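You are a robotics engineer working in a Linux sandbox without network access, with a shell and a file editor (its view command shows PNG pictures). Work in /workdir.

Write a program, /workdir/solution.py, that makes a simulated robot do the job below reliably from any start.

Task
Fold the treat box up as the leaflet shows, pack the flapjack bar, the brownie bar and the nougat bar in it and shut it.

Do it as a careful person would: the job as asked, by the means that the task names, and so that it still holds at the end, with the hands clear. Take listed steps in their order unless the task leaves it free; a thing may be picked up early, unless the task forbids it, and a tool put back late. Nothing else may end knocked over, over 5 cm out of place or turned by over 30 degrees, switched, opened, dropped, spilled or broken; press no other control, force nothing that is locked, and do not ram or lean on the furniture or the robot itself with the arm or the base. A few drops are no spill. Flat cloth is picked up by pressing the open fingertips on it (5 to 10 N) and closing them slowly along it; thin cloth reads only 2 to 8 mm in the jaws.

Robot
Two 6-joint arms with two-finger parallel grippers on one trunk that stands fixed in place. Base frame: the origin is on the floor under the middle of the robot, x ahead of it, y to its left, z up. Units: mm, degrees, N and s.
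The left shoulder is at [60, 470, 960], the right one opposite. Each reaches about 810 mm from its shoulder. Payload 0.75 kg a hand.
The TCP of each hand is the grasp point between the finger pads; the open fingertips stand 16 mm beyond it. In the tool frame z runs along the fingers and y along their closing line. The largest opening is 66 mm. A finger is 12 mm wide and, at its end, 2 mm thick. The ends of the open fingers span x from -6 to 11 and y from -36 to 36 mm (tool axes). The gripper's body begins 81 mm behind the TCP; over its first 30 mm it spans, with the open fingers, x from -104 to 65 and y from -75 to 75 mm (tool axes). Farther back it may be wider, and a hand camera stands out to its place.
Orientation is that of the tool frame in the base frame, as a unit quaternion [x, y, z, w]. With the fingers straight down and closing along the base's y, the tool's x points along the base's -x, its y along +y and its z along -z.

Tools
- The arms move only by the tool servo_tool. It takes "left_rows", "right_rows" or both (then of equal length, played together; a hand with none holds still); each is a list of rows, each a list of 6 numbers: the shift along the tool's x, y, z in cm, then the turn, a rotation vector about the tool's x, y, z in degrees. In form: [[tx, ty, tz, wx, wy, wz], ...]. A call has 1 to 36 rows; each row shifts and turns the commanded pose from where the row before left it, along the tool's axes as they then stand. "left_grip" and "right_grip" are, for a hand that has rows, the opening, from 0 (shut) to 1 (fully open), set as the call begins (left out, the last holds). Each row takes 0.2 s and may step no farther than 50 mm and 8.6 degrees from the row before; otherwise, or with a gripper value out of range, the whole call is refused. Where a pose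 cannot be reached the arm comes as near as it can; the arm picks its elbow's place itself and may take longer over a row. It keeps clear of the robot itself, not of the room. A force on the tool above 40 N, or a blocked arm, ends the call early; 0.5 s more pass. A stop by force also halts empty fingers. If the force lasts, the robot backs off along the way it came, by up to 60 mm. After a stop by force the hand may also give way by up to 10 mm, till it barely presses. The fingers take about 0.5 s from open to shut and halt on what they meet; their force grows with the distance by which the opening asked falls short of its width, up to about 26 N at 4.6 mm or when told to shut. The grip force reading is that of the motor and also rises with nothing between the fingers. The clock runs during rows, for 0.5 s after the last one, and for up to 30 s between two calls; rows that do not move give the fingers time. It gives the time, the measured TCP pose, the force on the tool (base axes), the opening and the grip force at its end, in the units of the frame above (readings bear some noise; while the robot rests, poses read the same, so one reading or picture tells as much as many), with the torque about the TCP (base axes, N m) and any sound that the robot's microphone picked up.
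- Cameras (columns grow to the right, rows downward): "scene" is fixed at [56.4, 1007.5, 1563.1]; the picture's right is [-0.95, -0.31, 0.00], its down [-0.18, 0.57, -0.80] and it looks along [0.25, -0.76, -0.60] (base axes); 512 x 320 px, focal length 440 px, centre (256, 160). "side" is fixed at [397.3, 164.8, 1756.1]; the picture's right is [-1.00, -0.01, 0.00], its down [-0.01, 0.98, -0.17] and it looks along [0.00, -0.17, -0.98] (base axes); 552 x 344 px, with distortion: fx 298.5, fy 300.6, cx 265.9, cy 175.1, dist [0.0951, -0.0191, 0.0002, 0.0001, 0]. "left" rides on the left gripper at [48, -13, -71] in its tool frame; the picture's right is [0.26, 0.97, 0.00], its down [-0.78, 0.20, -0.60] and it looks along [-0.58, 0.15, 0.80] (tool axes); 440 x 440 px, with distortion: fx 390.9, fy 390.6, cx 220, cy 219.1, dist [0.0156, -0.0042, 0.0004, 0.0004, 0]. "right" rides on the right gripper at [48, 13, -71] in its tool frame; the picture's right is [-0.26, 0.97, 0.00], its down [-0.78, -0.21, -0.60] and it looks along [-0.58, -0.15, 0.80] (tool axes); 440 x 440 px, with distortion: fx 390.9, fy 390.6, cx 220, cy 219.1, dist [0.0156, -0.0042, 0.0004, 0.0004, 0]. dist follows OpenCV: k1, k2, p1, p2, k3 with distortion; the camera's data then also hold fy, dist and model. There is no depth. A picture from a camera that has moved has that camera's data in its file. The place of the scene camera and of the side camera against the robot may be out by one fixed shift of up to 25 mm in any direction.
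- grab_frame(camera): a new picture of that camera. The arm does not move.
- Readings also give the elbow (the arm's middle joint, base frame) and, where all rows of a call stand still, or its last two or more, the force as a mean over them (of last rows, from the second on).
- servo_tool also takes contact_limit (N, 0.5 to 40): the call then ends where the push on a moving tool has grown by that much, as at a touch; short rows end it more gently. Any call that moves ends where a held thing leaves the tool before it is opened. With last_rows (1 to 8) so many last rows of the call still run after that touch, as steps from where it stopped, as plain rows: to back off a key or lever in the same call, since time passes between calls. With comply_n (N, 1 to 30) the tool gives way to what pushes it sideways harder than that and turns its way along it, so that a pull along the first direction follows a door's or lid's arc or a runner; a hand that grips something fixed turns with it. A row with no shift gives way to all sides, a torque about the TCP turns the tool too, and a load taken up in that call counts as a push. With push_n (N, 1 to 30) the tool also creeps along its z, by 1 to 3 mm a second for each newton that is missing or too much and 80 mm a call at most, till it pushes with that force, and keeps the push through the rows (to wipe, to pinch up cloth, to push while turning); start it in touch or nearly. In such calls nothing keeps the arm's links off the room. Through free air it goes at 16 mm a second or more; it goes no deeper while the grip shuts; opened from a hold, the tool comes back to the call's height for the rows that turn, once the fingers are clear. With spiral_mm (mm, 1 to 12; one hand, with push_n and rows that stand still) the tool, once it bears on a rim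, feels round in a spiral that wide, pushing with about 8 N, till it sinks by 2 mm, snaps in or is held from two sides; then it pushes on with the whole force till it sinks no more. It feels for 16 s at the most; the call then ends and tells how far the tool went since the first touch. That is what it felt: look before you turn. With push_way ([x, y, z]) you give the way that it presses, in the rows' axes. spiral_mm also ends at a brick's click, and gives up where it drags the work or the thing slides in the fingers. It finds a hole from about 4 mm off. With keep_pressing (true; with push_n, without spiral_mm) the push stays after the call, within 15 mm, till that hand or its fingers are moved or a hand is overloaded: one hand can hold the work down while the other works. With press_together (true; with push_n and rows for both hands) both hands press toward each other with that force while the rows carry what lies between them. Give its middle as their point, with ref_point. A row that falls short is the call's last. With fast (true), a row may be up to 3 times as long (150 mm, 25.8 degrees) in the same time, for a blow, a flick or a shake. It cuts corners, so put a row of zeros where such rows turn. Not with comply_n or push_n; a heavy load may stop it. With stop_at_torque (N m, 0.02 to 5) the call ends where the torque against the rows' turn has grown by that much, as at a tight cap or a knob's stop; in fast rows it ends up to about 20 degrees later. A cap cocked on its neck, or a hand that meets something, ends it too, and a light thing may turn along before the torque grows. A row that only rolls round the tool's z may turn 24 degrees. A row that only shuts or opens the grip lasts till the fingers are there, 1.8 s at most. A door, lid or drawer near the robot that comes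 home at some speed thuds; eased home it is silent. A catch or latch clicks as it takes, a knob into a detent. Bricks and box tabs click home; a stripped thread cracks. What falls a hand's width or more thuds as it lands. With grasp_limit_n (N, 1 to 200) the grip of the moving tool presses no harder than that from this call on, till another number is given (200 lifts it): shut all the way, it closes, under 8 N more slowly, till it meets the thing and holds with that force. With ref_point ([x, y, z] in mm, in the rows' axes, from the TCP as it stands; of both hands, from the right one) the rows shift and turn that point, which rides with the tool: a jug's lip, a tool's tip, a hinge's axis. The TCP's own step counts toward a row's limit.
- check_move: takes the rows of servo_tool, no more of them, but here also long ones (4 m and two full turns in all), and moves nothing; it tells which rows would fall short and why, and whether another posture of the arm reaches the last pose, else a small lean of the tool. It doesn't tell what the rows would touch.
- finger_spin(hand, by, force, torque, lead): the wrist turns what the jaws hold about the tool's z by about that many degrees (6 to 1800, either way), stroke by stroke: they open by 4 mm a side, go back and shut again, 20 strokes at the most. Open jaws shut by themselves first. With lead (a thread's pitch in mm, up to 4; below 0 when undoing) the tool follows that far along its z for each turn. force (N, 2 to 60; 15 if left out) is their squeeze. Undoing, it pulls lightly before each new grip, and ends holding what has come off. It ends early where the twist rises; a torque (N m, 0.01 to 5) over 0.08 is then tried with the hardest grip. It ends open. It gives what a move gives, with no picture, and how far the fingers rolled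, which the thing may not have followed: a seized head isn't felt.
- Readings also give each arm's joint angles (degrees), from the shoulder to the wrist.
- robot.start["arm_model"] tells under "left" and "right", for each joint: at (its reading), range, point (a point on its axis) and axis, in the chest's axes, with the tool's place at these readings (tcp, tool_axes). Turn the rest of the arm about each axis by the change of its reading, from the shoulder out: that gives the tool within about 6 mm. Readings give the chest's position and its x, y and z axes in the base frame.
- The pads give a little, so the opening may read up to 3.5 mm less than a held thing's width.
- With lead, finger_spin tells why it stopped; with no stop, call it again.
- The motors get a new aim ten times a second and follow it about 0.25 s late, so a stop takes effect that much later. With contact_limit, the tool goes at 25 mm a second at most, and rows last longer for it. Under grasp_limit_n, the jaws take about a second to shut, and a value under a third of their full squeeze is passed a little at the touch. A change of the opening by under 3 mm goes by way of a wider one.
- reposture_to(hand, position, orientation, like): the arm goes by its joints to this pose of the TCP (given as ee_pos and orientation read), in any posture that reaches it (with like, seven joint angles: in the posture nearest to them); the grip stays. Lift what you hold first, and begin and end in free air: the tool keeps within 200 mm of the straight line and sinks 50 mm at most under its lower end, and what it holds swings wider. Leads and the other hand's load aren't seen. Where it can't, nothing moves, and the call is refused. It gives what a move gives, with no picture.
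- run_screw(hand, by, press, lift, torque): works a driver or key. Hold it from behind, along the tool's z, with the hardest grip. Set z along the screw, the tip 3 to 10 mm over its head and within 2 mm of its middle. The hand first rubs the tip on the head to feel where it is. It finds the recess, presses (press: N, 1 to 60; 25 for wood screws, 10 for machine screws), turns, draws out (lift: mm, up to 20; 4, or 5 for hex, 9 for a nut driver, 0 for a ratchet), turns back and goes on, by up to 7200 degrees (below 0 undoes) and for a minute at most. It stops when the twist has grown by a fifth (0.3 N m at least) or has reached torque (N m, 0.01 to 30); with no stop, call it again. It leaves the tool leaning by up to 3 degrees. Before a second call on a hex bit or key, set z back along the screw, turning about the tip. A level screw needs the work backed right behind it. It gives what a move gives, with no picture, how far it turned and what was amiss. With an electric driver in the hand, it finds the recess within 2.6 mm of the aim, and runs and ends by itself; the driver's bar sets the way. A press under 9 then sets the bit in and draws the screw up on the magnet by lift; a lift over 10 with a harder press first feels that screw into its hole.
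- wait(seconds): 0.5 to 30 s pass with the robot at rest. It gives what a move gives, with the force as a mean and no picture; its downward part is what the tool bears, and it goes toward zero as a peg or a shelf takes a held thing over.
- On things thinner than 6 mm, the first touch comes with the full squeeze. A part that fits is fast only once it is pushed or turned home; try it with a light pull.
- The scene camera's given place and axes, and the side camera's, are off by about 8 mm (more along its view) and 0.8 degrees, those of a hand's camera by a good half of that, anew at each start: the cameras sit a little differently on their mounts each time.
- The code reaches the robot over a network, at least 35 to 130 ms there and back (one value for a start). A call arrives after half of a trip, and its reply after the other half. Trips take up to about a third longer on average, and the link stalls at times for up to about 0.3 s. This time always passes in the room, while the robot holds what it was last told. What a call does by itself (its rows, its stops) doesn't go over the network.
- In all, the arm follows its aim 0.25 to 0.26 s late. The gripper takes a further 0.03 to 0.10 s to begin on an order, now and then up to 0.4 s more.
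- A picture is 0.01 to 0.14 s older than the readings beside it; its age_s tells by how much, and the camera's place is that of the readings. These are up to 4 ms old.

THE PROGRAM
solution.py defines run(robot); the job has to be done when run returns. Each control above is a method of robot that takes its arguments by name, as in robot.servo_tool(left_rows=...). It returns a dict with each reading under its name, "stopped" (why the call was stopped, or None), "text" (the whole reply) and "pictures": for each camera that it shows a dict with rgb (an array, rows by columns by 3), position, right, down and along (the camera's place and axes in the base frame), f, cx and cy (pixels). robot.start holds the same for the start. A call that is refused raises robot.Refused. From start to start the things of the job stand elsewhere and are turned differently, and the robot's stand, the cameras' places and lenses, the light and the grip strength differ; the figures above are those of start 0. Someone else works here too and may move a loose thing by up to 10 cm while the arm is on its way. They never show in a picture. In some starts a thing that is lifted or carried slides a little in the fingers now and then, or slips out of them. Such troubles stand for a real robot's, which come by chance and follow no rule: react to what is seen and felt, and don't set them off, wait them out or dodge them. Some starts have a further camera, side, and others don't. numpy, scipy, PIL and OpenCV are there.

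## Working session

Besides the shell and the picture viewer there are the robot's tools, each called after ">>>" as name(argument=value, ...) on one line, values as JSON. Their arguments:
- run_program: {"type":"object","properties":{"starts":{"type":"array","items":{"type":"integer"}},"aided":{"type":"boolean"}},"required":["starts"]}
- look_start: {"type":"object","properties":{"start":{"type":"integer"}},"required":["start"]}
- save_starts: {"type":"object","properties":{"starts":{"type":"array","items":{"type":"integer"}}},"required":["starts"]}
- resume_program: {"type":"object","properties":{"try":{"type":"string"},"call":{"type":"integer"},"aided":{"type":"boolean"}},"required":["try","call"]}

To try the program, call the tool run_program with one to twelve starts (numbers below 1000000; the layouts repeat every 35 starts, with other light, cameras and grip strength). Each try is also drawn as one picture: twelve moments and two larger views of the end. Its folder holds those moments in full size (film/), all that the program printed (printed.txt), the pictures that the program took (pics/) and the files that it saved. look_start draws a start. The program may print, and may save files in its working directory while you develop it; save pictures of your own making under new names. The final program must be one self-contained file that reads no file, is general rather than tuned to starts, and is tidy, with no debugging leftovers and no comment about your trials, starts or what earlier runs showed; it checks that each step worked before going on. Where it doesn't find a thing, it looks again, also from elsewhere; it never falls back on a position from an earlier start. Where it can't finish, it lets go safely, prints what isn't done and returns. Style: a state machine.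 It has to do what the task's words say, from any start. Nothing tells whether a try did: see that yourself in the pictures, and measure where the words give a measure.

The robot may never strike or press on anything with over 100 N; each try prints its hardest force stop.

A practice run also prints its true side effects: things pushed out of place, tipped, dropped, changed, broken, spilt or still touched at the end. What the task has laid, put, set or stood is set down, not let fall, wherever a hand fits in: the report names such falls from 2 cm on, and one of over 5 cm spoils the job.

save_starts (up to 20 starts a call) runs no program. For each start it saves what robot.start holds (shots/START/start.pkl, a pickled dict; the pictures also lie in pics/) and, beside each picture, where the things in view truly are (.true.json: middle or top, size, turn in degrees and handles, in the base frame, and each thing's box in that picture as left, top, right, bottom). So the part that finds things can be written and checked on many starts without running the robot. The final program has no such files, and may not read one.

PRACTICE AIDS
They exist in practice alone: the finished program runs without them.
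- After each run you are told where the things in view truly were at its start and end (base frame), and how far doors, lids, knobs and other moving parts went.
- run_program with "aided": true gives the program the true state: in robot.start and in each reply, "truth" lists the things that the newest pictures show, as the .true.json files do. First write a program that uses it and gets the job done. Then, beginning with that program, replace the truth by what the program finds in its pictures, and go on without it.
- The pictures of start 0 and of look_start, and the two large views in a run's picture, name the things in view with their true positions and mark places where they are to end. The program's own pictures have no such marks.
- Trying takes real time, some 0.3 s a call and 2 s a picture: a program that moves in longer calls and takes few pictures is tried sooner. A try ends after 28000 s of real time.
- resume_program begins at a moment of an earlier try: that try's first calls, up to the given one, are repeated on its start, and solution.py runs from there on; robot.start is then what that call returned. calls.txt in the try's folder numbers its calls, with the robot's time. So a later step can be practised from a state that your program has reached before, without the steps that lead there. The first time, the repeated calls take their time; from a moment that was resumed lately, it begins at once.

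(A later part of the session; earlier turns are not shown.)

```bash
cd /workdir; ls; wc -l src/*.py; cat solution.py; cat o.sh
```

```text
geo_avg.py
mont.py
mosaic.py
o.sh
pics
runs
shots
solution.py
src
start0
t1.py
t2.py
t3.py
t4.py
t5.py
t6.py
t7.py
t8.py
tmp
   87 src/boxmodel.py
   34 src/dev0.py
   64 src/dev1.py
   48 src/dev2.py
  101 src/ears.py
  146 src/fold.py
   47 src/front.py
  119 src/kin.py
  157 src/motion.py
  134 src/rig.py
  937 total
import sys; sys.path.insert(0,'/workdir/src')
from front import *
from dev2 import *
def run(robot):
    spy=Spy(robot); rig,box=load(spy,'024_start4',373)
    rig.watch=['front wall','wall top','inner wall','left side','right side','left front ear','right front ear']
    for k in range(4):
        truth_box(spy,box); a=box.angles['wall top']+box.angles['inner wall']
        if a>=33: break
        c=choose_crease(rig,box.hinge('wall top'),ROLL_LENGTH,(0,),10,(0,25,50))
        rig.park(rig.other(c.arm)); spy.p('==',c.arm.name,c.along,c.side,c.tilts)
        fold_stroke(rig,c,a,100)
    rig.park(c.arm); truth_box(spy,box); save(rig,box)
    roll_front(rig,box)
    for a in rig.arms: rig.park(a)
    save(rig,box)
#!/bin/bash
# compact view of a run's log: o.sh RUN PATTERN [LINES] [keep e/F]
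if [ -z "$4" ]; then X='s/ e \[[^]]*\]//; s/ F \[[^]]*\]//;'; fi
sed -E "s/  */ /g; $X s/; the commanded pose.*//; s/ \(the readings are.*//; s/the force on the tool passed its limit at/force/" runs/$1*/out.txt | grep -E "${2:-.}" | cut -c1-170 | head -${3:-50}
```

```bash
cd /workdir; cat src/kin.py src/motion.py src/boxmodel.py
```

```text
from collections import namedtuple
from itertools import product

import numpy as np
import cv2
from scipy.spatial.distance import cdist
from scipy.spatial.transform import Rotation as Rot

# ---------------------------------------------------------------- geometry

def rot_x(deg):
    c, s = np.cos(np.radians(deg)), np.sin(np.radians(deg))
    return np.array([[1, 0, 0], [0, c, -s], [0, s, c]])


def rot_y(deg):
    c, s = np.cos(np.radians(deg)), np.sin(np.radians(deg))
    return np.array([[c, 0, s], [0, 1, 0], [-s, 0, c]])


def rot_z(deg):
    c, s = np.cos(np.radians(deg)), np.sin(np.radians(deg))
    return np.array([[c, -s, 0], [s, c, 0], [0, 0, 1]])


def rot_vec(deg3):
    return cv2.Rodrigues(np.radians(np.asarray(deg3, float)))[0]


def vec_of(R):
    return np.degrees(Rot.from_matrix(R).as_rotvec())


def unit(v):
    v = np.asarray(v, float)
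    return v / max(np.linalg.norm(v), 1e-12)


def frame(p=(0, 0, 0), R=None):
    T = np.eye(4)
    T[:3, 3] = p
    if R is not None:
        T[:3, :3] = R
    return T


def inverse(T):
    return frame(-T[:3, :3].T @ T[:3, 3], T[:3, :3].T)


def apply(T, pts):
    return np.asarray(pts, float) @ T[:3, :3].T + T[:3, 3]


def wrap(deg):
    return (deg + 180.0) % 360.0 - 180.0


def blend(A, B, s):
    turn = vec_of(A[:3, :3].T @ B[:3, :3])
    return frame(A[:3, 3] + s * (B[:3, 3] - A[:3, 3]), A[:3, :3] @ rot_vec(s * turn))


def gap_between(A, B):
    return np.linalg.norm(A[:3, 3] - B[:3, 3]), np.linalg.norm(vec_of(A[:3, :3].T @ B[:3, :3]))


# ---------------------------------------------------------------- kinematics

UPPER_ARM = np.array([59.55, 0.0, 300.0])
FOREARM = 300.0
HAND = 199.74
JOINT_LOW = np.array([-175.0, -104.0, 2.0, -175.0, -105.0, -175.0])
JOINT_HIGH = np.array([175.0, 70.0, 178.0, 175.0, 126.0, 175.0])
JOINT_SIGN = {'left': np.array([-1, 1, 1, -1, 1, -1.0]), 'right': np.ones(6)}
SHOULDER = {'left': np.array([60.0, 470.0, 960.0]), 'right': np.array([60.0, -470.0, 960.0])}


def read_joints(reply, hand):
    return np.delete(np.array(reply[hand + '_joint angles'], float), 2) * JOINT_SIGN[hand]


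def arm_chain(shoulder, q):
    """The tool frame, and a point on and the direction of each joint's axis."""
    R0 = rot_z(q[0])
    R1 = R0 @ rot_y(q[1])
    elbow = shoulder + R1 @ UPPER_ARM
    R2 = R1 @ rot_y(q[2] - 90)
    wrist = elbow + R2[:, 0] * FOREARM
    R3 = R2 @ rot_x(q[3])
    R4 = R3 @ rot_y(q[4])
    tool = frame(wrist + R4[:, 0] * HAND, R4 @ rot_x(q[5]) @ rot_y(90))
    points = np.array([shoulder, shoulder, elbow, wrist, wrist, wrist])
    axes = np.array([R0[:, 2], R0[:, 1], R0[:, 1], R2[:, 0], R3[:, 1], R4[:, 0]])
    return tool, points, axes


def arm_joints(shoulder, T, near=None):
    """Joint angles for a tool frame (elbow up), or None where it is out of reach."""
    w = T[:3, 3] - HAND * T[:3, 2] - shoulder
    reach, upper = np.linalg.norm(w), np.linalg.norm(UPPER_ARM)
    if reach > upper + FOREARM - 1e-3:
        return None
    offset = np.degrees(np.arctan2(UPPER_ARM[0], UPPER_ARM[2]))
    at_shoulder = np.degrees(np.arccos((upper ** 2 + reach ** 2 - FOREARM ** 2) / (2 * upper * reach)))
    at_elbow = np.degrees(np.arccos((upper ** 2 + FOREARM ** 2 - reach ** 2) / (2 * upper * FOREARM)))
    q0 = np.degrees(np.arctan2(w[1], w[0]))
    q1 = np.degrees(np.arctan2(np.hypot(w[0], w[1]), w[2])) - at_shoulder - offset
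    q2 = 180 - at_elbow + offset
    W = (rot_z(q0) @ rot_y(q1 + q2 - 90)).T @ T[:3, :3] @ rot_y(-90)
    q4 = np.degrees(np.arccos(np.clip(W[0, 0], -1, 1)))
    q3 = np.degrees(np.arctan2(W[1, 0], -W[2, 0]))
    q5 = np.degrees(np.arctan2(W[0, 1], W[0, 2]))
    q = np.array([q0, q1, q2, q3, q4, q5])
    if near is not None:
        other = np.array([q0, q1, q2, wrap(q3 + 180), -q4, wrap(q5 + 180)])
        if np.abs(other - near).sum() < np.abs(q - near).sum():
            return other
    return q
from kin import *

# ---------------------------------------------------------------- arms

TABLE = 740.0
FULL_GAP = 66.0
TIP = np.array([3.5, 0.0, 16.4])                              # between the fingertips, tool frame
STIFFNESS = np.array([86.0, 305.0, 300.0, 80.0, 88.0, 20.0])  # N m per radian
NO_FORCE = (0.0, 0.0, 0.0)


class Trouble(Exception):
    """A step cannot go on as planned."""


def gravity_load(tool, points, axes):
    """Torque (N m) that the arm's own weight puts on each joint."""
    masses = [(2, 0.8, points[2]), (3, 0.6, (points[2] + points[3]) / 2), (6, 0.9, (points[3] + tool[:3, 3]) / 2)]
    return sum(-0.00981 * kg * np.cross(axes, place - points)[:, 2] * (np.arange(6) < joints)
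               for joints, kg, place in masses)


class Arm:
    """One soft arm: its readings, its commanded pose and what has been learnt of its errors."""

    def __init__(self, name, reply):
        self.name = name
        self.shoulder = SHOULDER[name]
        self.errors = np.zeros(15)      # shoulder shift, joint offsets, camera shift, camera turn
        self.lag = np.array([0.2, 0.72, 0.48, 0.13, 0.1, 0.33])   # degrees that a joint trails its aim
        self.sag = np.array([0.0, 0.13, 0.15, 0.2, 0.2, 0.0])     # degrees per N m of the arm's weight
        self.doubt = np.diag(np.r_[np.zeros(6), 0.05, 0.1, 0.14, 0.05, 0.05, 0.05, 0, 0.03, 0.05, 0.15, 0.15, 0] ** 2)
        self.read(reply)
        self.restart()

    def read(self, reply):
        q = read_joints(reply, self.name)
        tool, points, axes = arm_chain(self.shoulder, q)
        miss = np.array(reply[self.name + '_ee_pos']) - tool[:3, 3]
        J = np.radians(np.cross(axes[:3], tool[:3, 3] - points[:3])).T
        q[:3] += 0.6 * np.linalg.solve(J.T @ J + np.eye(3), J.T @ miss)
        self.q = q
        self.gap = reply[self.name + '_finger_gap']
        self.squeeze = reply[self.name + '_grip_force']

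    def restart(self, sunk=1.0):
        """Guess the commanded pose from the readings and the share of its sag by which the arm has sunk."""
        self.aim = self.q - sunk * self.sag * gravity_load(*arm_chain(self.shoulder, self.q))
        self.commanded = arm_chain(self.shoulder, self.aim)[0]
        self.pivot = self.commanded[:3, 3].copy()
        self.doubt[:6], self.doubt[:, :6] = 0, 0
        self.doubt[:6, :6] = np.diag([3.0, 3.0, 4.0, 0.5, 0.5, 0.5]) ** 2
        self.goal, self.goal_q = self.pose, self.q.copy()
        self.way, self.force, self.trim = np.zeros(6), np.zeros(3), np.zeros(3)

    def chain(self, q, errors=None):
        """Where the arm truly is at these readings."""
        errors = self.errors if errors is None else errors
        return arm_chain(self.shoulder + errors[:3], q + errors[3:9])

    @property
    def pose(self):
        return self.chain(self.q)[0]

    def joints_for(self, T):
        """The readings at which the tool truly is at T, or None."""
        q = arm_joints(self.shoulder + self.errors[:3], T)
        if q is None:
            return None
        q = q - self.errors[3:9]
        q[5] = wrap(q[5])
        return None if (q < JOINT_LOW).any() or (q > JOINT_HIGH).any() else q

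    def rows_to(self, T, force):
        """Rows that bring the tool to T while its tips press with that force."""
        q = self.joints_for(frame(self.trim) @ T)
        if q is None:
            raise Trouble('the %s arm cannot reach %s' % (self.name, np.round(T[:3, 3])))
        self.way = np.clip(self.way + (q - self.goal_q) / 0.05, -1, 1)
        self.goal, self.goal_q, self.force = T, q, np.asarray(force, float)
        tool, points, axes = arm_chain(self.shoulder, q)
        torque = np.cross(axes, apply(tool, TIP) - points) @ self.force / 1000
        self.aim = q + np.degrees(torque / STIFFNESS) + self.lag * self.way - self.sag * gravity_load(tool, points, axes)
        begin = self.commanded
        target = arm_chain(self.shoulder, np.clip(self.aim, JOINT_LOW + 0.3, JOINT_HIGH - 0.3))[0]
        far, turn = gap_between(begin, target)
        parts, rows = int(max(far / 49, turn / 8.5)) + 1, []
        for i in range(parts):
            there = blend(begin, target, (i + 1) / parts)
            step = inverse(self.commanded) @ there
            self.commanded = there
            rows.append([float(v) for v in np.r_[step[:3, 3] / 10, vec_of(step[:3, :3])]])
        return rows

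    def learn(self):
        """After a move through free air: refine the commanded pose, the joints' lag and their sag.

        Tells whether the arm was where it was expected.
        """
        tool, points, axes = arm_chain(self.shoulder, self.q)
        J = np.r_[np.radians(np.cross(axes, tool[:3, 3] - points)).T, axes.T]
        carried = np.eye(6)
        carried[:3, 3:] = np.radians(np.cross(np.eye(3), tool[:3, 3] - self.pivot)).T
        H = np.c_[carried, -J * self.way, J * gravity_load(tool, points, axes)]
        miss = J @ (self.q - self.goal_q)
        noise = np.diag([1.0, 1.0, 1.0, 0.4, 0.4, 0.4]) ** 2
        expected = miss @ np.linalg.solve(H @ self.doubt @ H.T + noise, miss) < 60
        if not expected:
            self.pivot, H[:, :6] = tool[:3, 3], np.eye(6)
            self.doubt[:6, :6] += 400 * noise
        gain = np.linalg.solve(H @ self.doubt @ H.T + noise, H @ self.doubt).T
        change = gain @ miss
        self.doubt -= gain @ H @ self.doubt
        self.doubt[:6, :6] += np.diag([0.1, 0.1, 0.1, 0.01, 0.01, 0.01]) ** 2
        self.commanded = frame(self.pivot + change[:3], rot_vec(change[3:6])) @ frame(-self.pivot) @ self.commanded
        self.lag += change[6:12]
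        self.sag += change[12:]
        return expected


# ---------------------------------------------------------------- the hand's shape

def hand_axes(along, closing):
    """The tool's axes with the fingers pointing along one direction and closing along another."""
    z = unit(along)
    y = unit(np.asarray(closing, float) - z * np.dot(closing, z))
    return np.array([np.cross(y, z), y, z]).T


def leaning(heading, lean, roll):
    """The tool's axes with the fingers pointing down and toward a heading; with no roll the camera is on top."""
    return rot_z(heading) @ rot_y(-lean) @ rot_x(180) @ rot_z(roll)


def finger_corners(side, gap, back=0.0):
    """Corners (tool frame) of a finger's section so far behind its tip."""
    return np.array([[x, side * (gap / 2 + y), TIP[2] - back]
                     for x in (-1.3 - 0.38 * back, 8.4 + 0.3 * back) for y in (0.096 * back, 2.5 + 0.42 * back)])


def tip_pose(place, R, side=0, gap=0.0):
    """The tool pose with the lowest corner of a fingertip (side 0: of both) at the height of a place, right over it."""
    corners = np.concatenate([finger_corners(s, gap) for s in ((side,) if side else (1, -1))]) @ R.T
    middle = R @ (TIP + [0, side * gap / 2, 0])
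    return frame(np.asarray(place, float) - [middle[0], middle[1], corners[:, 2].min()], R)


HAND_BALLS = np.array([[0, 57, -99, 18], [0, -57, -99, 18], [0, 25, -103, 24], [0, -25, -103, 24],
                       [-80, 0, -105, 27], [-45, 0, -115, 24], [50, 13, -82, 17], [50, -13, -82, 17],
                       [0, 0, -140, 36], [0, 0, -175, 34]], float)


def arm_balls(arm, q):
    """Balls (centre and radius) that hold the hand, but for its fingertips, and the forearm."""
    tool, points, _ = arm.chain(q)
    forearm = points[3] + np.linspace(0, 1, 7)[:, None] * (points[2] - points[3])
    return np.c_[np.r_[apply(tool, HAND_BALLS[:, :3]), forearm], np.r_[HAND_BALLS[:, 3], np.full(7, 34.0)]]
from motion import *

# ---------------------------------------------------------------- the box
# Box frame: origin in the middle of the base's card, x toward the right side, y toward the lid.

CARD = 3.0


def mirrored(outline):
    return [(-x, y) for x, y in outline[::-1]]


def both_halves(half):
    return half + mirrored(half)


def box_panels():
    """For each panel of the flat blank: its parent, its hinge (x toward the parent) and its outline."""
    panels = {'base': (None, (0, 0), 0, both_halves([(96.5, -86.6), (96.5, 86.6)])),
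              'front wall': ('base', (0, -86.6), 90, both_halves([(98, -134.6), (98, -86.6)])),
              'wall top': ('front wall', (0, -134.6), 90, both_halves([(93.7, -141.4), (93.7, -134.6)])),
              'inner wall': ('wall top', (0, -141.4), 90, both_halves(
                  [(35.3, -187.5), (37, -190.5), (69, -190.5), (70.7, -187.5), (90.7, -187.5), (93.3, -141.4)])),
              'back wall': ('base', (0, 86.6), -90, both_halves([(96.5, 86.6), (96.5, 134.7)])),
              'lid': ('back wall', (0, 134.7), -90, both_halves([(91.9, 134.7), (91.9, 297.7)])),
              'lid flap': ('lid', (0, 297.7), -90, both_halves([(88, 297.7), (77, 337.5)]))}
    for hand, s in (('right', 1), ('left', -1)):
        for name, parent, (x, y), heading, outline in (
                ('side', 'base', (96.5, 0), 90 + 90 * s, [(96.5, -84), (144.7, -84), (144.7, 84), (96.5, 84)]),
                ('front ear', hand + ' side', (121.2, -83.2), 90,
                 [(99.7, -143.2), (132.7, -143.2), (142.7, -123.2), (142.7, -83.2), (99.7, -83.2)]),
                ('back ear', hand + ' side', (121.2, 83.2), -90,
                 [(99.7, 83.2), (142.7, 83.2), (142.7, 118.3), (132.7, 138.3), (99.7, 138.3)]),
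                ('lid wing', 'lid', (91.9, 230), 90 + 90 * s,
                 [(91.9, 141), (98.5, 142.5), (110, 149.5), (122, 166), (132, 186), (132, 275), (91.9, 291)])):
            panels[hand + ' ' + name] = (parent, (s * x, y), heading, outline if s > 0 else mirrored(outline))
    return {name: Panel(parent, frame([*hinge, 0], rot_z(heading)), np.c_[np.array(outline, float), np.zeros(len(outline))])
            for name, (parent, hinge, heading, outline) in panels.items()}


Panel = namedtuple('Panel', 'parent hinge outline')
PANELS = box_panels()
CREASES = list(PANELS)[1:]


def panel_frames(pose, angles):
    """For each panel, the frame that takes its flat outline to where it is."""
    frames = {'base': pose}
    for name in CREASES:
        parent, hinge, _ = PANELS[name]
        frames[name] = frames[parent] @ hinge @ frame(R=rot_y(angles[name])) @ inverse(hinge)
    return frames


def panel_length(name):
    return -apply(inverse(PANELS[name].hinge), PANELS[name].outline)[:, 0].min()


def spread_points(outline, step=15.0):
    """Points along an outline and along smaller copies of it."""
    rings = [outline.mean(0) + share * (outline - outline.mean(0)) for share in (1, 0.66, 0.33)]
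    return np.concatenate([np.linspace(a, b, int(np.linalg.norm(b - a) / step) + 1, endpoint=False)
                           for ring in rings for a, b in zip(ring, np.roll(ring, -1, 0))])


PANEL_POINTS = {name: spread_points(panel.outline) for name, panel in PANELS.items()}


class Box:
    """Where the box is thought to lie and how far each crease is folded."""

    def __init__(self):
        self.place = np.zeros(3)        # x, y and turn
        self.angles = dict.fromkeys(CREASES, 0.0)

    @property
    def pose(self):
        return frame([self.place[0], self.place[1], TABLE + CARD / 2], rot_z(self.place[2]))

    def hinge(self, name):
        return panel_frames(self.pose, self.angles)[PANELS[name].parent] @ PANELS[name].hinge

    def raised_points(self, **changes):
        """Points on the panels that are off the table."""
        frames = panel_frames(self.pose, {**self.angles, **changes})
        points = np.concatenate([apply(frames[name], PANEL_POINTS[name]) for name in PANELS])
        return points[points[:, 2] > TABLE + 12]
```

```bash
cd /workdir; cat src/rig.py src/fold.py
```

```text
from boxmodel import *

# ---------------------------------------------------------------- moving

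CRUISE = TABLE + 95.0       # height of the fingertips on the way from place to place
NOTHING = np.zeros((0, 4))


def lifted(T, by):
    return frame([0, 0, by]) @ T


def as_balls(points, radius=2.0):
    return np.c_[points, np.full(len(points), radius)]


def swept(arm, poses):
    """The room that an arm takes up in a run of poses."""
    return np.concatenate([arm_balls(arm, arm.joints_for(T)) for T in poses]) + [0, 0, 0, 8]


class Rig:
    """Both arms, and what they have to keep clear of."""

    def __init__(self, robot):
        self.robot = robot
        self.left, self.right = self.arms = [Arm(name, robot.start) for name in ('left', 'right')]
        self.leaflet = np.zeros((0, 3))     # points on the leaflet's face
        self.sounds = ''

    def other(self, arm):
        return self.right if arm is self.left else self.left

    def take(self, reply):
        for arm in self.arms:
            arm.read(reply)

    def wait(self, seconds):
        before = [arm.pose for arm in self.arms]
        self.take(self.robot.wait(seconds=float(seconds)))
        for arm, pose in zip(self.arms, before):
            if gap_between(pose, arm.pose)[0] > 5:
                arm.restart(0.4)

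    def play(self, runs, **options):
        """Take each arm through its run of poses and forces, a row each. Tells whether there was no stop."""
        for arm, run in runs.items():
            if any(arm.joints_for(frame(arm.trim) @ T) is None for T, _ in run):
                raise Trouble('the %s arm cannot reach %s' % (arm.name, np.round(run[-1][0][:3, 3])))
        rows = {arm: [row for T, force in run for row in arm.rows_to(T, force)] for arm, run in runs.items()}
        count = max(map(len, rows.values()))
        for i in range(0, count, 36):
            reply = self.robot.servo_tool(**options, **{
                arm.name + '_rows': (rows[arm] + [[0.0] * 6] * count)[i:min(i + 36, count)] for arm in runs})
            self.take(reply)
            if reply['stopped']:
                for arm in runs:
                    arm.restart(0.4)
                return False
        return True

    def move(self, arm, *targets, step=25.0, turn=7.0, force=NO_FORCE, still=0, gap=None, **options):
        """Go in straight lines through the targets, the push of the fingertips changing to the force given."""
        poses, last = [], arm.goal
        for T in targets:
            far, angle = gap_between(last, T)
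            parts = int(max(far / step, angle / turn) - 1e-6) + 1
            poses += [blend(last, T, (i + 1) / parts) for i in range(parts)]
            last = T
        change = np.asarray(force, float) - arm.force
        ramp = int(np.linalg.norm(change) / 8) + 1
        poses += [last] * (max(ramp - len(poses), 0) + still)
        if gap is not None:
            options[arm.name + '_grip'] = float(np.clip(gap / FULL_GAP, 0, 1))
        return self.play({arm: [(T, arm.force + change * min(1, (i + 1) / ramp)) for i, T in enumerate(poses)]}, **options)

    def settle(self, arm, within=0.8):
        """In free air: work off what the tool lacks of its goal."""
        for _ in range(3):
            lack = apply(arm.goal, TIP) - apply(arm.pose, TIP)
            if not within < np.linalg.norm(lack) < 10:
                return
            arm.trim = arm.trim + 0.8 * lack
            self.move(arm)

    def room(self, arm, q, obstacles):
        """How far the hand and forearm keep from the table, the stand, the leaflet and further obstacles (balls)."""
        balls = arm_balls(arm, q)
        others = np.r_[as_balls(self.leaflet, 10), obstacles]
        gaps = np.c_[balls[:, 2] - TABLE - CARD, np.hypot(np.maximum(balls[:, 0] - 200, 0), np.maximum(balls[:, 2] - 835, 0)),
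                     cdist(balls[:, :3], others[:, :3]) - others[:, 3]]
        return (gaps.min(1) - balls[:, 3]).min()

    def strain(self, arm, poses, obstacles=NOTHING):
        """How near a run of poses comes to the arm's limits and to obstacles: 0 is easy, inf is impossible."""
        worst, last = 0.0, None
        for T in poses:
            q = arm.joints_for(T)
            if q is None or (last is not None and np.abs(q - last).max() > 100):
                return np.inf
            margins = [(67 - q[1]) / 8, (q[2] - 22) / 15, (q[4] - 10) / 20, (122 - q[4]) / 10,
                       (150 - abs(q[3])) / 40, (170 - abs(q[5])) / 25]
            if min(margins) >= 0:
                margins.append(self.room(arm, q, obstacles) / 15)
            if min(margins) < 0:
                return np.inf
            worst, last = max(worst, (np.maximum(1 - np.array(margins), 0) ** 2).sum()), q
        return worst

    def travel(self, arm, T, gap=None, height=CRUISE):
        """Go up, across by the joints and down to T."""
        arm.trim = np.zeros(3)
        ends = [lifted(X, max(height - apply(X, TIP)[2], 0)) for X in (arm.goal, T)]
        begin, end = [arm.joints_for(X) for X in ends]
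        if begin is None or end is None:
            raise Trouble('the %s arm has no way to %s' % (arm.name, np.round(T[:3, 3])))
        parts = int(np.max(np.abs(end - begin) / [4, 5, 5, 7, 7, 7])) + 1
        way = [arm.chain(begin + (end - begin) * (i + 1) / parts)[0] for i in range(parts)]
        way = [lifted(X, max(height - apply(X, TIP)[2], 0)) for X in way]
        if gap_between(arm.goal, ends[0])[0] > 20:
            self.move(arm, ends[0])
            if not arm.learn():
                self.note('UNEXPECTED up %s %s' % (arm.q - arm.goal_q, arm.q), arm)
        if not self.move(arm, ends[0], *way, T, step=45, turn=8, gap=gap):
            raise Trouble('the %s arm met something on its way' % arm.name)
        if not arm.learn():
            self.note('UNEXPECTED %s %s' % (arm.q - arm.goal_q, arm.q), arm)
            self.move(arm, T)

    def park(self, arm, height=CRUISE):
        side = np.sign(arm.shoulder[1])
        rest = arm.chain(np.array([-side * 12.0, 5, 85, 0, 75, 0]))[0]
        if gap_between(arm.goal, rest)[0] > 30:
            self.travel(arm, rest, FULL_GAP, height)
from rig import *

# ---------------------------------------------------------------- folding a crease with one hand

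LEVEL = -3.0                # the lean with one fingertip on the card and the other on the table
MOST_LEAN = 50.0
FLAT = 6.0
SLIDING = 40.0              # a panel this steep to the closing line slides along the finger
SET_TIME = 5.0


def springs_back_to(angle):
    return 0.62 * (angle - 8.7)


def overfold_for(angle):
    return angle / 0.62 + 8.7


class Crease:
    """A hand astride a crease that lies on the table.

    One fingertip (the anchor) presses on the card beside the crease. The other takes the panel
    along as the hand leans over the anchor and closes.
    """

    def __init__(self, arm, hinge, length, along, side, tilts):
        self.arm, self.length, self.side, self.tilts, self.along = arm, length, side, tilts, along
        self.hinge = hinge @ frame([0, along, 0])

    def pose(self, anchor, lean, gap, height=0.0):
        tilt = np.interp(lean, [10, MOST_LEAN], self.tilts)
        R = rot_y(lean) @ rot_x(tilt) @ hand_axes([0, 0, -1], [self.side, 0, 0])
        return self.hinge @ tip_pose([anchor, 0, CARD / 2 + height], R, self.side, gap)

    def anchor_now(self):
        return apply(inverse(self.hinge) @ self.arm.pose, TIP + [0, self.side * self.arm.gap / 2, 0])

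    def lean_now(self):
        across = self.side * (inverse(self.hinge) @ self.arm.pose)[:3, 1]
        return np.degrees(np.arctan2(-across[2], across[0]))

    def seen_from_anchor(self, anchor, lean, angle):
        """For points on the panel's outer face: how far across the jaws and how far up the fingers they lie."""
        face = np.c_[-np.linspace(0, self.length, 50), np.zeros(50), np.full(50, -CARD / 2)] @ rot_y(angle).T
        local = (face - [anchor, 0, CARD / 2 + 2.5 * np.sin(np.radians(max(lean, 0)))]) @ rot_y(lean)
        return -local[:, 0], local[:, 2]

    def gap_for(self, anchor, lean, angle):
        across, depth = self.seen_from_anchor(anchor, lean, angle)
        return (across - 0.096 * depth)[depth >= min(0, depth.max())].max()

    def lean_for(self, anchor, angle, depth):
        """The lean at which the panel's edge lies so far up the fingers."""
        across, height = [v[-1] for v in self.seen_from_anchor(anchor, 0, angle)]
        return np.degrees(np.arccos(np.clip(depth / np.hypot(across, height), -1, 1)) - np.arctan2(across, height))


def choose_crease(rig, hinge, length, spots, anchor, leans):
    """The arm, the spot along the hinge and the tilt of the hand that suit best."""
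    tilts = (0, 10, -10, 20, -20, 30, -30)
    options = sorted(product(tilts, tilts, spots, rig.arms, (1, -1)), key=lambda o: o[0] ** 2 + (o[1] - o[0]) ** 2)
    best, least = None, np.inf
    for first, last, along, arm, side in options:
        cost = (first ** 2 + (last - first) ** 2) / 600
        if cost >= least:
            break
        crease = Crease(arm, hinge, length, along, side, (first, last))
        poses = [crease.pose(anchor, lean, 60 - 0.8 * lean) for lean in leans]
        cost += rig.strain(arm, [lifted(poses[0], CRUISE - TABLE)] + poses)
        if cost < least:
            cost += abs(arm.joints_for(crease.pose(anchor, 0, 60))[5]) / 2000 + abs(along) / 2000
        if cost < least:
            best, least = crease, cost
    if best is None:
        raise Trouble('no hand can get astride the crease')
    return best


def plan_stroke(crease, angle, top):
    """Where the anchor goes, and the stages (panel's angle, lean, gap) of a stroke."""
    anchor = min(FULL_GAP - 4.5 - crease.length * np.cos(np.radians(min(angle, 90))), 38)
    least = LEVEL if angle < FLAT else 0.0
    depth = min(crease.seen_from_anchor(anchor, least, angle)[1][-1], max(crease.length - 0.7 * anchor - 10, 16))
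    lean = least if angle < SLIDING else np.clip(crease.lean_for(anchor, angle, depth + 3), 0, angle - SLIDING)
    while lean > 1 and crease.gap_for(anchor, lean, angle) > FULL_GAP - 5:
        lean -= 1
    stages = [(angle, lean, crease.gap_for(anchor, lean, angle))]
    if angle < SLIDING:
        depth = crease.seen_from_anchor(anchor, lean, angle)[1][-1]
        while lean < (32 if least < 0 else MOST_LEAN - 3) and angle < 100:
            angle += 4.0
            lean = max(lean, crease.lean_for(anchor, angle, depth))
            stages.append((angle, lean, crease.gap_for(anchor, lean, angle)))
    else:
        for angle in np.linspace(angle, top, int((top - angle) / 20) + 2)[1:]:
            most = min(lean + 16, MOST_LEAN, max(angle - SLIDING - 15, lean))
            lean = np.clip(crease.lean_for(anchor, angle, depth), lean, most)
            stages.append((angle, lean, crease.gap_for(anchor, lean, angle)))
    return anchor, stages


def fold_stroke(rig, crease, angle, top):
    """Fold a panel on from the angle it has, and hold it there so that the crease sets.

    A low panel's edge is wedged against the finger, so a light squeeze takes it along as far as the hand
    leans. A steep one slides along the finger and follows the closing jaws up to the top.
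    """
    arm = crease.arm
    anchor, stages = plan_stroke(crease, angle, top)
    inward = (arm.shoulder - crease.hinge[:3, 3])[:2]
    press = (0, 0, -np.interp(np.linalg.norm(inward), [320, 540], [23, 29]) - 3 * crease.hinge[:2, 0] @ unit(inward))
    _, lean, snug = stages[0]
    wide = min(snug + 9, FULL_GAP)
    begin = crease.pose(anchor, lean, wide)
    rig.travel(arm, begin @ frame([0, 0, -12 - crease.length * np.sin(np.radians(min(angle, 90)))]), wide)
    rig.settle(arm)
    going = rig.move(arm, begin, step=10) and rig.move(arm, force=press)
    if going and angle < FLAT:
        lean -= np.clip(crease.lean_now() - lean, -1.5, 1.5)
        going = rig.move(arm, crease.pose(anchor, lean, wide), force=press)
    passed = stages[:1]
    if angle < SLIDING:
        going = going and rig.move(arm, crease.pose(anchor, lean, snug - 1), force=press, gap=stages[-1][2] - 8,
                                   grasp_limit_n=14 if angle < FLAT else 8, still=6)
        rig.note('shut %.1f lean %.1f' % (snug, crease.lean_now()), arm)
        going = going and rig.move(arm, *[crease.pose(anchor, lean, gap - 2) for _, lean, gap in stages[1:]], force=press, turn=4)
        passed = stages[::-5][::-1]
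    else:
        for reached, lean, gap in stages[1:]:
            if going:
                anchor += np.clip(crease.anchor_now()[0] - anchor, -3, 3) / 2
                gap = crease.gap_for(anchor, lean, reached)
                going = rig.move(arm, crease.pose(anchor, lean, gap), force=press, gap=gap, turn=4, grasp_limit_n=200)
                passed.append((reached, lean, gap))
    rig.note('top %.0f %.0f %.1f' % passed[-1], arm)
    if going:
        rig.wait(SET_TIME)
        rig.move(arm, force=(0, 0, -8))
    for reached, lean, gap in passed[-2::-1] or passed:
        gap = min(gap + 8, FULL_GAP)
        rig.move(arm, crease.pose(anchor, lean, gap), force=(0, 0, -5), gap=gap, turn=7, grasp_limit_n=200)
        if reached < springs_back_to(passed[-1][0]):
            break
    rig.move(arm, arm.goal, arm.goal @ frame([0, 0, -50]))
    rig.note('released', arm)
```

```bash
cd /workdir; cat src/ears.py src/front.py src/dev2.py src/dev0.py
```

```text
from fold import *

# ---------------------------------------------------------------- one hand holds the box down, the other folds

HOLD = (0.0, 0.0, -25.0)


def choose_hold(rig, box, arm, spots, obstacles, swings=(0, 25, -25, 50, -50), shift=np.eye(4)):
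    """The best pose, with its cost, in which the open fingertips can press on the card at one of the spots."""
    toward = box.place[2] - 90 * np.sign(arm.shoulder[1])
    options = [(i / 20 + (swing / 90) ** 2 + (lean / 90) ** 2 + roll / 3600, spot, swing, lean, roll)
               for (i, spot), swing, lean, roll in product(enumerate(spots), swings, (10, 20, 28, 35, 42), (0, 180))]
    best, least = None, np.inf
    for cost, spot, swing, lean, roll in sorted(options):
        if cost >= least:
            break
        T = tip_pose(apply(box.pose, [*spot, CARD / 2]), leaning(toward + swing, lean, roll), 0, FULL_GAP)
        cost += rig.strain(arm, [lifted(T, 90), T, shift @ T], obstacles)
        if cost < least:
            best, least = T, cost
    return best, least


def choose_pair(rig, box, worker, ways, spots, obstacles, **choices):
    """Of some ways (cost, poses) for the working hand, the best one together with a hold for the other hand."""
    ranked = sorted(((cost + rig.strain(worker, poses[::3] + poses[-1:], obstacles), poses) for cost, poses in ways),
                    key=lambda way: way[0])
    best, least = None, np.inf
    for cost, poses in ranked[:8]:
        if cost >= least:
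            break
        taken = np.r_[as_balls(box.raised_points()), swept(worker, poses[::3] + poses[-1:])]
        hold, more = choose_hold(rig, box, rig.other(worker), spots, taken, **choices)
        if cost + more < least:
            best, least = (poses, hold), cost + more
    if best is None:
        raise Trouble('the two hands find no room at the box')
    return best


def hold_down(rig, arm, T, force=HOLD):
    rig.travel(arm, lifted(T, 55), FULL_GAP)
    rig.move(arm, T, step=14)
    rig.move(arm, force=force)


def let_go(rig, arm):
    rig.move(arm, arm.goal, arm.goal, lifted(arm.goal, 70))


def drag_box(rig, box, place):
    """Press on both ends of the box and slide it over the table."""
    begin, end = box.pose, frame([*place[:2], box.pose[2, 3]], rot_z(place[2]))
    holds = {}
    for arm, ys in ((rig.left, (205, 170, 110)), (rig.right, (-110, -50, -165, -10))):
        spots = [(x, y) for y in ys for x in (0, -40) if y > -80 or box.angles['front wall'] + box.angles['wall top'] < 6]
        holds[arm], _ = choose_hold(rig, box, arm, spots, as_balls(box.raised_points()), shift=end @ inverse(begin))
        if holds[arm] is None:
            raise Trouble('the %s hand cannot slide the box' % arm.name)
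    for arm in rig.arms:
        hold_down(rig, arm, holds[arm], (0, 0, -15))
    far, turn = gap_between(begin, end)
    shifts = [blend(begin, end, s) @ inverse(begin) for s in np.linspace(0, 1, int(max(far / 10, turn / 2)) + 2)]
    rig.play({arm: [(shift @ T, np.r_[4 * unit((shifts[-1] @ T - T)[:2, 3]), -15]) for shift in shifts] for arm, T in holds.items()})
    for arm in rig.arms:
        let_go(rig, arm)
    box.place = np.array(place, float)
    rig.note('dragged')


def ear_pose(hinge, angle, R, clear=0.0):
    """The shut fingers against the outer face of a standing ear, and whether it is their tips that touch it."""
    face = hinge @ frame(R=rot_y(angle))
    spot = apply(face, [-34, 0, -CARD / 2]) - [0, 0, 6]
    T = tip_pose(spot, R)
    corners = np.concatenate([finger_corners(side, 0, back) for back in (0, 30) for side in (1, -1)])
    ahead = (apply(T, corners) - spot) @ face[:3, 2]
    return frame(-face[:3, 2] * (clear + ahead.max())) @ T, ahead.argmax() < len(corners) / 2


def fold_ear(rig, box, name, top):
    """Sweep an ear inward, beyond where it is to stay. The holding hand keeps the side from tipping in."""
    worker = rig.right if 'front' in name else rig.left
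    hinge, angle = box.hinge(name), box.angles[name]
    x, y = np.sign(PANELS[name].hinge[:2, 3])
    ways = []
    for swing, lean, roll in product((-35, -10, 15, 40), (15, 28, 40), (0, 45, -45, 90, -90, 135, -135, 180)):
        R = leaning(box.place[2] - y * (90 - x * swing), lean, roll)
        poses, low = zip(*[ear_pose(hinge, a, R) for a in np.linspace(angle, top, 13)])
        ways.append(((lean / 80) ** 2 + abs(roll) / 2000 + 0.15 * low[-4:].count(False), [ear_pose(hinge, angle, R, 9)[0], *poses]))
    poses, hold = choose_pair(rig, box, worker, ways, [(44.5 * x, -y * far) for far in (30, 50, 10, 68)],
                              as_balls(box.raised_points()), swings=(0,))
    hold_down(rig, rig.other(worker), hold)
    rig.travel(worker, lifted(poses[0], 42), 0)
    if rig.move(worker, *poses, step=8):
        rig.wait(SET_TIME)
        rig.note('ear held', worker)
        rig.move(worker, *poses[:max(int(12 * (springs_back_to(top) - 20 - angle) / (top - angle)), 0) or None:-1])
    rig.move(worker, lifted(worker.goal, 60))
    let_go(rig, rig.other(worker))
    rig.note('ear released', worker)
from ears import *

# ---------------------------------------------------------------- the front wall

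ROLL_LENGTH = 52.9          # wall top and inner wall, between the tabs


def on_inner_wall(wall, bend, along):
    """Distance inward from the front crease, and height, of a point on the inner wall's outer face."""
    turns = np.radians([wall, wall + bend / 2, wall + bend, wall + bend - 90])
    lengths = np.array([48.0, 6.8, along, CARD / 2])
    return -lengths @ np.cos(turns), lengths @ np.sin(turns) - CARD / 2


def roll_front(rig, box):
    """Sweep the front wall up and its inner wall over the ears, then pinch the two till the tabs click."""
    arm = rig.right
    sweep = [(-108, 22), (-76, 22)] + [on_inner_wall(*shape) for shape in (
        (15, 60, 21), (28, 61, 21), (40, 62, 21), (53, 64, 21), (65, 66, 21), (77, 70, 22), (86, 78, 25), (89, 91, 31))]
    pinch = []
    for bend, lean in ((110, -21), (128, -15), (145, -8), (160, -2), (172, 2)):
        inward, height = on_inner_wall(90, bend, 31)
        pinch.append((inward, lean, (inward + CARD / 2) / np.cos(np.radians(lean)), height))
    pinch.append((7.3, 3, 8.0, 15))
    ways = []
    for side, tilt in product((1, -1), (0, 10, -10, 20, -20)):
        crease = Crease(arm, box.hinge('front wall'), 0, 0, side, (tilt, tilt))
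        ways.append(((tilt / 25) ** 2, [crease.pose(inward, -25, 42, height) for inward, height in sweep] + [crease.pose(*stage) for stage in pinch]))
    poses, hold = choose_pair(rig, box, arm, ways, [(x, y) for y in (35, 50) for x in (0, -30, 30)], NOTHING)
    hold_down(rig, rig.left, hold, (0, 0, -28))
    rig.travel(arm, lifted(poses[0], 25), 42)
    rig.settle(arm)
    for T in poses[:len(sweep)]:
        rig.move(arm, T, step=8)
        rig.note('sweep', arm)
    rig.robot.grab_frame(camera='left')
    for T, stage in zip(poses[len(sweep):], pinch):
        rig.move(arm, T, step=5, gap=stage[2] if stage is not pinch[-1] else 0, grasp_limit_n=200, still=1)
        rig.note('pinch %.1f' % stage[2], arm)
    rig.wait(3)
    rig.note('held', arm)
    rig.robot.grab_frame(camera='left')
    rig.move(arm, gap=30, still=2)
    rig.note('opened', arm)
    rig.move(arm, lifted(arm.goal, 60))
    let_go(rig, rig.left)
    rig.note('front released', arm)
"dev harness: logging, truth, checkpoints"
import pickle,copy,time,traceback,os
from rig import *
np.set_printoptions(suppress=True,linewidth=200,precision=1)
SH={'left side':'L','right side':'R','left front ear':'LF','right front ear':'RF','left back ear':'LB','right back ear':'RB','front wall':'F','wall top':'T','inner wall':'I','back wall':'B','lid':'lid','left lid wing':'LW','right lid wing':'RW','lid flap':'flap'}
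class Spy:
    def __init__(s,robot):
        s.robot=robot; s.start=robot.start; s.Refused=robot.Refused; s.n=0; s.T={}; s.f=open('out.txt','w'); s.last=s.start; s.upd(s.start)
    def upd(s,r):
        s.seen={t['name']:t for t in r.get('truth',[])}; s.T.update(s.seen)
    def p(s,*a): print(*a,file=s.f,flush=True)
    def __getattr__(s,name):
        f=getattr(s.robot,name)
        def g(**k):
            r=f(**k); s.n+=1; s.upd(r)
            if name!='grab_frame':
                s.last=r
                extra=[l for l in r['text'].split('\n') if not l.startswith(('left_','right_','left joints allow','right joints allow','chest','clock','stops so'))]
                extra=[l for l in extra if name!='wait' or 'stop' in l or 'back' in l]
                if extra: s.p('   !!',s.n,extra)
            return r
        return g
    def state(s,names=None):
        t=s.seen.get('treat box')
        return ('%s %d%s '%([int(v) for v in t['centre'][:2]],t['yaw'],' tilt%s'%t['tilt'] if t['tilt'] else '') if t else '')+' '.join('%s=%.0f'%(v,s.seen['treat box '+k]['now']) for k,v in SH.items() if 'treat box '+k in s.seen and (abs(s.seen['treat box '+k]['now'])>1.5 if names is None else k in names))
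def note(rig,tag,arm=None):
    s=rig.robot
    s.p(s.n,tag,*(['e',apply(arm.pose,TIP)-apply(arm.goal,TIP),'g %.1f/%.0f'%(arm.gap,arm.squeeze),'F',np.round(s.last[arm.name+'_ft_force']).astype(int)] if arm else []),s.state(getattr(rig,'watch',None)))
Rig.note=note
def truth_box(spy,box,cam='side'):
    from scipy.optimize import least_squares
    if cam: spy.grab_frame(camera=cam)
    for k in SH:
        if 'treat box '+k in spy.seen: box.angles[k]=spy.seen['treat box '+k]['now']
    t=spy.T['treat box']; x0=np.array([*t['centre'][:2],t['yaw']])
    def res(x):
        box.place=x; F=panel_frames(box.pose,box.angles)
        return np.concatenate([x-x0]+[apply(F[k],(PANELS[k].outline.min(0)+PANELS[k].outline.max(0))/2)[:2]-spy.seen['treat box '+k]['centre'][:2] for k in SH if 'treat box '+k in spy.seen])
    box.place=least_squares(res,x0,loss='cauchy').x
def save(rig,*things):
    r=rig.robot; rig.robot=None; pickle.dump((rig,things),open('state%d.pkl'%r.n,'wb')); rig.robot=r; r.p('## checkpoint',r.n)
def load(spy,run,n):
    rig,things=pickle.load(open('/workdir/runs/%s/state%d.pkl'%(run,n),'rb')); rig.robot=spy; spy.n=n; return (rig,*things)
CAL={27:([-8.25,2.32,-1.28,1.26,-.4,.22,-3.65,-2.28,-2.0],[4.61,-2.75,-1.19,-.36,-.18,-.02,1.74,.9,1.7]),4:([-6.03,-1.29,-1.7,.92,-.24,-.1,-2.32,-1.01,-1.9],[-2.84,.27,-.04,.84,.24,-.2,-2.62,-.82,.2])}

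def recentre(rig,box,place,drag):
    truth_box(rig.robot,box); d=box.place-place
    if np.hypot(*d[:2])>14 or abs(d[2])>5: drag(rig,box,place); truth_box(rig.robot,box)
from kin import *
import pickle
CAM={'left':frame([48,-13,-71],rot_vec([-31.2,-24.05,72.35])),'right':frame([48,13,-71],rot_vec([-25.75,-33.45,100.8]))}
def meas(r,h): return frame(r[h+'_ee_pos'],Rot.from_quat(r[h+'_orientation']).as_matrix())
def ori(head=0,lean=0,spin=0):
    "fingers point down, leaning by lean toward heading; spin about tool z"
    return rot_z(head)@rot_y(180-lean)@rot_z(spin)
def ok(h,T,m=3):
    q=arm_joints(SHOULDER[h],T)
    return q is not None and (q>JOINT_LOW+m).all() and (q<JOINT_HIGH-m).all() and q[2]>30
class Bot:
    def __init__(s,robot):
        s.robot=robot; s.r=robot.start; s.cmd={h:meas(s.r,h) for h in SHOULDER}; s.log=[]
    def rows(s,h,poses):
        out=[];A=s.cmd[h]
        for B in poses:
            X=inverse(A)@B; out.append([float(x) for x in list(X[:3,3]/10)+list(vec_of(X[:3,:3]))]); A=B
        s.cmd[h]=A
        return out
    def go(s,h,T,step=30,turn=8,still=0,**k):
        A=s.cmd[h]; d,a=gap_between(A,T); n=int(max(1,np.ceil(d/step),np.ceil(a/turn)))
        poses=[blend(A,T,(i+1)/n) for i in range(n)]+[T]*still
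        return s.play(h,poses,**k)
    def play(s,h,poses,**k):
        for i in range(0,len(poses),36):
            s.r=s.robot.servo_tool(**{h+'_rows':s.rows(h,poses[i:i+36])},**k)
            s.log.append(dict(kind='move',hand=h,path=poses[i:i+36],cmd=s.cmd[h].copy(),r=s.r))
            if s.r['stopped']: print('STOP',s.r['stopped']); break
        return s.r
    def pic(s,c):
        g=s.robot.grab_frame(camera=c)
        s.log.append(dict(kind='pic',cam=c,p=g['pictures'][c],truth=g.get('truth'),r=s.r))
        return g
    def save(s): pickle.dump(s.log,open('log.pkl','wb'))
```

```bash
cd /workdir; ls runs/024_start4 runs/024_start4/film | head -40; ls runs/024_start4/pics | tail -5; cat runs/024_start4/solution.py; ls tmp | head -50
```

```text
runs/024_start4:
calls.txt
film
film.png
out.txt
pics
printed.txt
solution.py
state321.pkl
state373.pkl

runs/024_start4/film:
00_0s.png
01_23s.png
02_59s.png
03_82s.png
04_120s.png
05_160s.png
06_222s.png
07_280s.png
08_394s.png
09_497s.png
10_649s.png
11_693s.png
381_side.png
396_side.json
396_side.png
410_side.json
410_side.png
import sys; sys.path.insert(0,'/workdir/src')
from ears import *
from dev2 import *
def run(robot):
    spy=Spy(robot); rig=Rig(spy); box=Box(); truth_box(spy,box,None)
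    s=27 if box.place[0]>440 else 4
    for a,c in zip(rig.arms,CAL[s]): a.errors[:9]=c; a.restart()
    for a in rig.arms: rig.park(a)
    P=np.array([385,80,0.]) if s==4 else np.array([410,62,0.])
    for name,spots,want in [('right side',(0,60,-60),87),('right lid wing',(0,30),93),('left side',(0,60,-60),87),('left lid wing',(0,),93),('lid flap',(0,50,-50),93)]:
        rig.watch=[name]
        for k in range(5):
            recentre(rig,box,P,drag_box); a=box.angles[name]
            if a>=want-5: break
            c=choose_crease(rig,box.hinge(name),panel_length(name),spots,15 if a<40 else 30,(0,25,50))
            rig.park(rig.other(c.arm))
            spy.p('==',name,c.arm.name,c.along,c.side,c.tilts)
            fold_stroke(rig,c,a,overfold_for(want)+5)
    rig.park(c.arm); save(rig,box); rig.watch=None
    for name in ('left back ear','right back ear','left front ear','right front ear'):
        truth_box(spy,box); t=time.time()
        fold_ear(rig,box,name,overfold_for(88)+6)
        for a in rig.arms: rig.park(a)
    save(rig,box)
a.png
b.png
fits.pkl
mosaic.png
```

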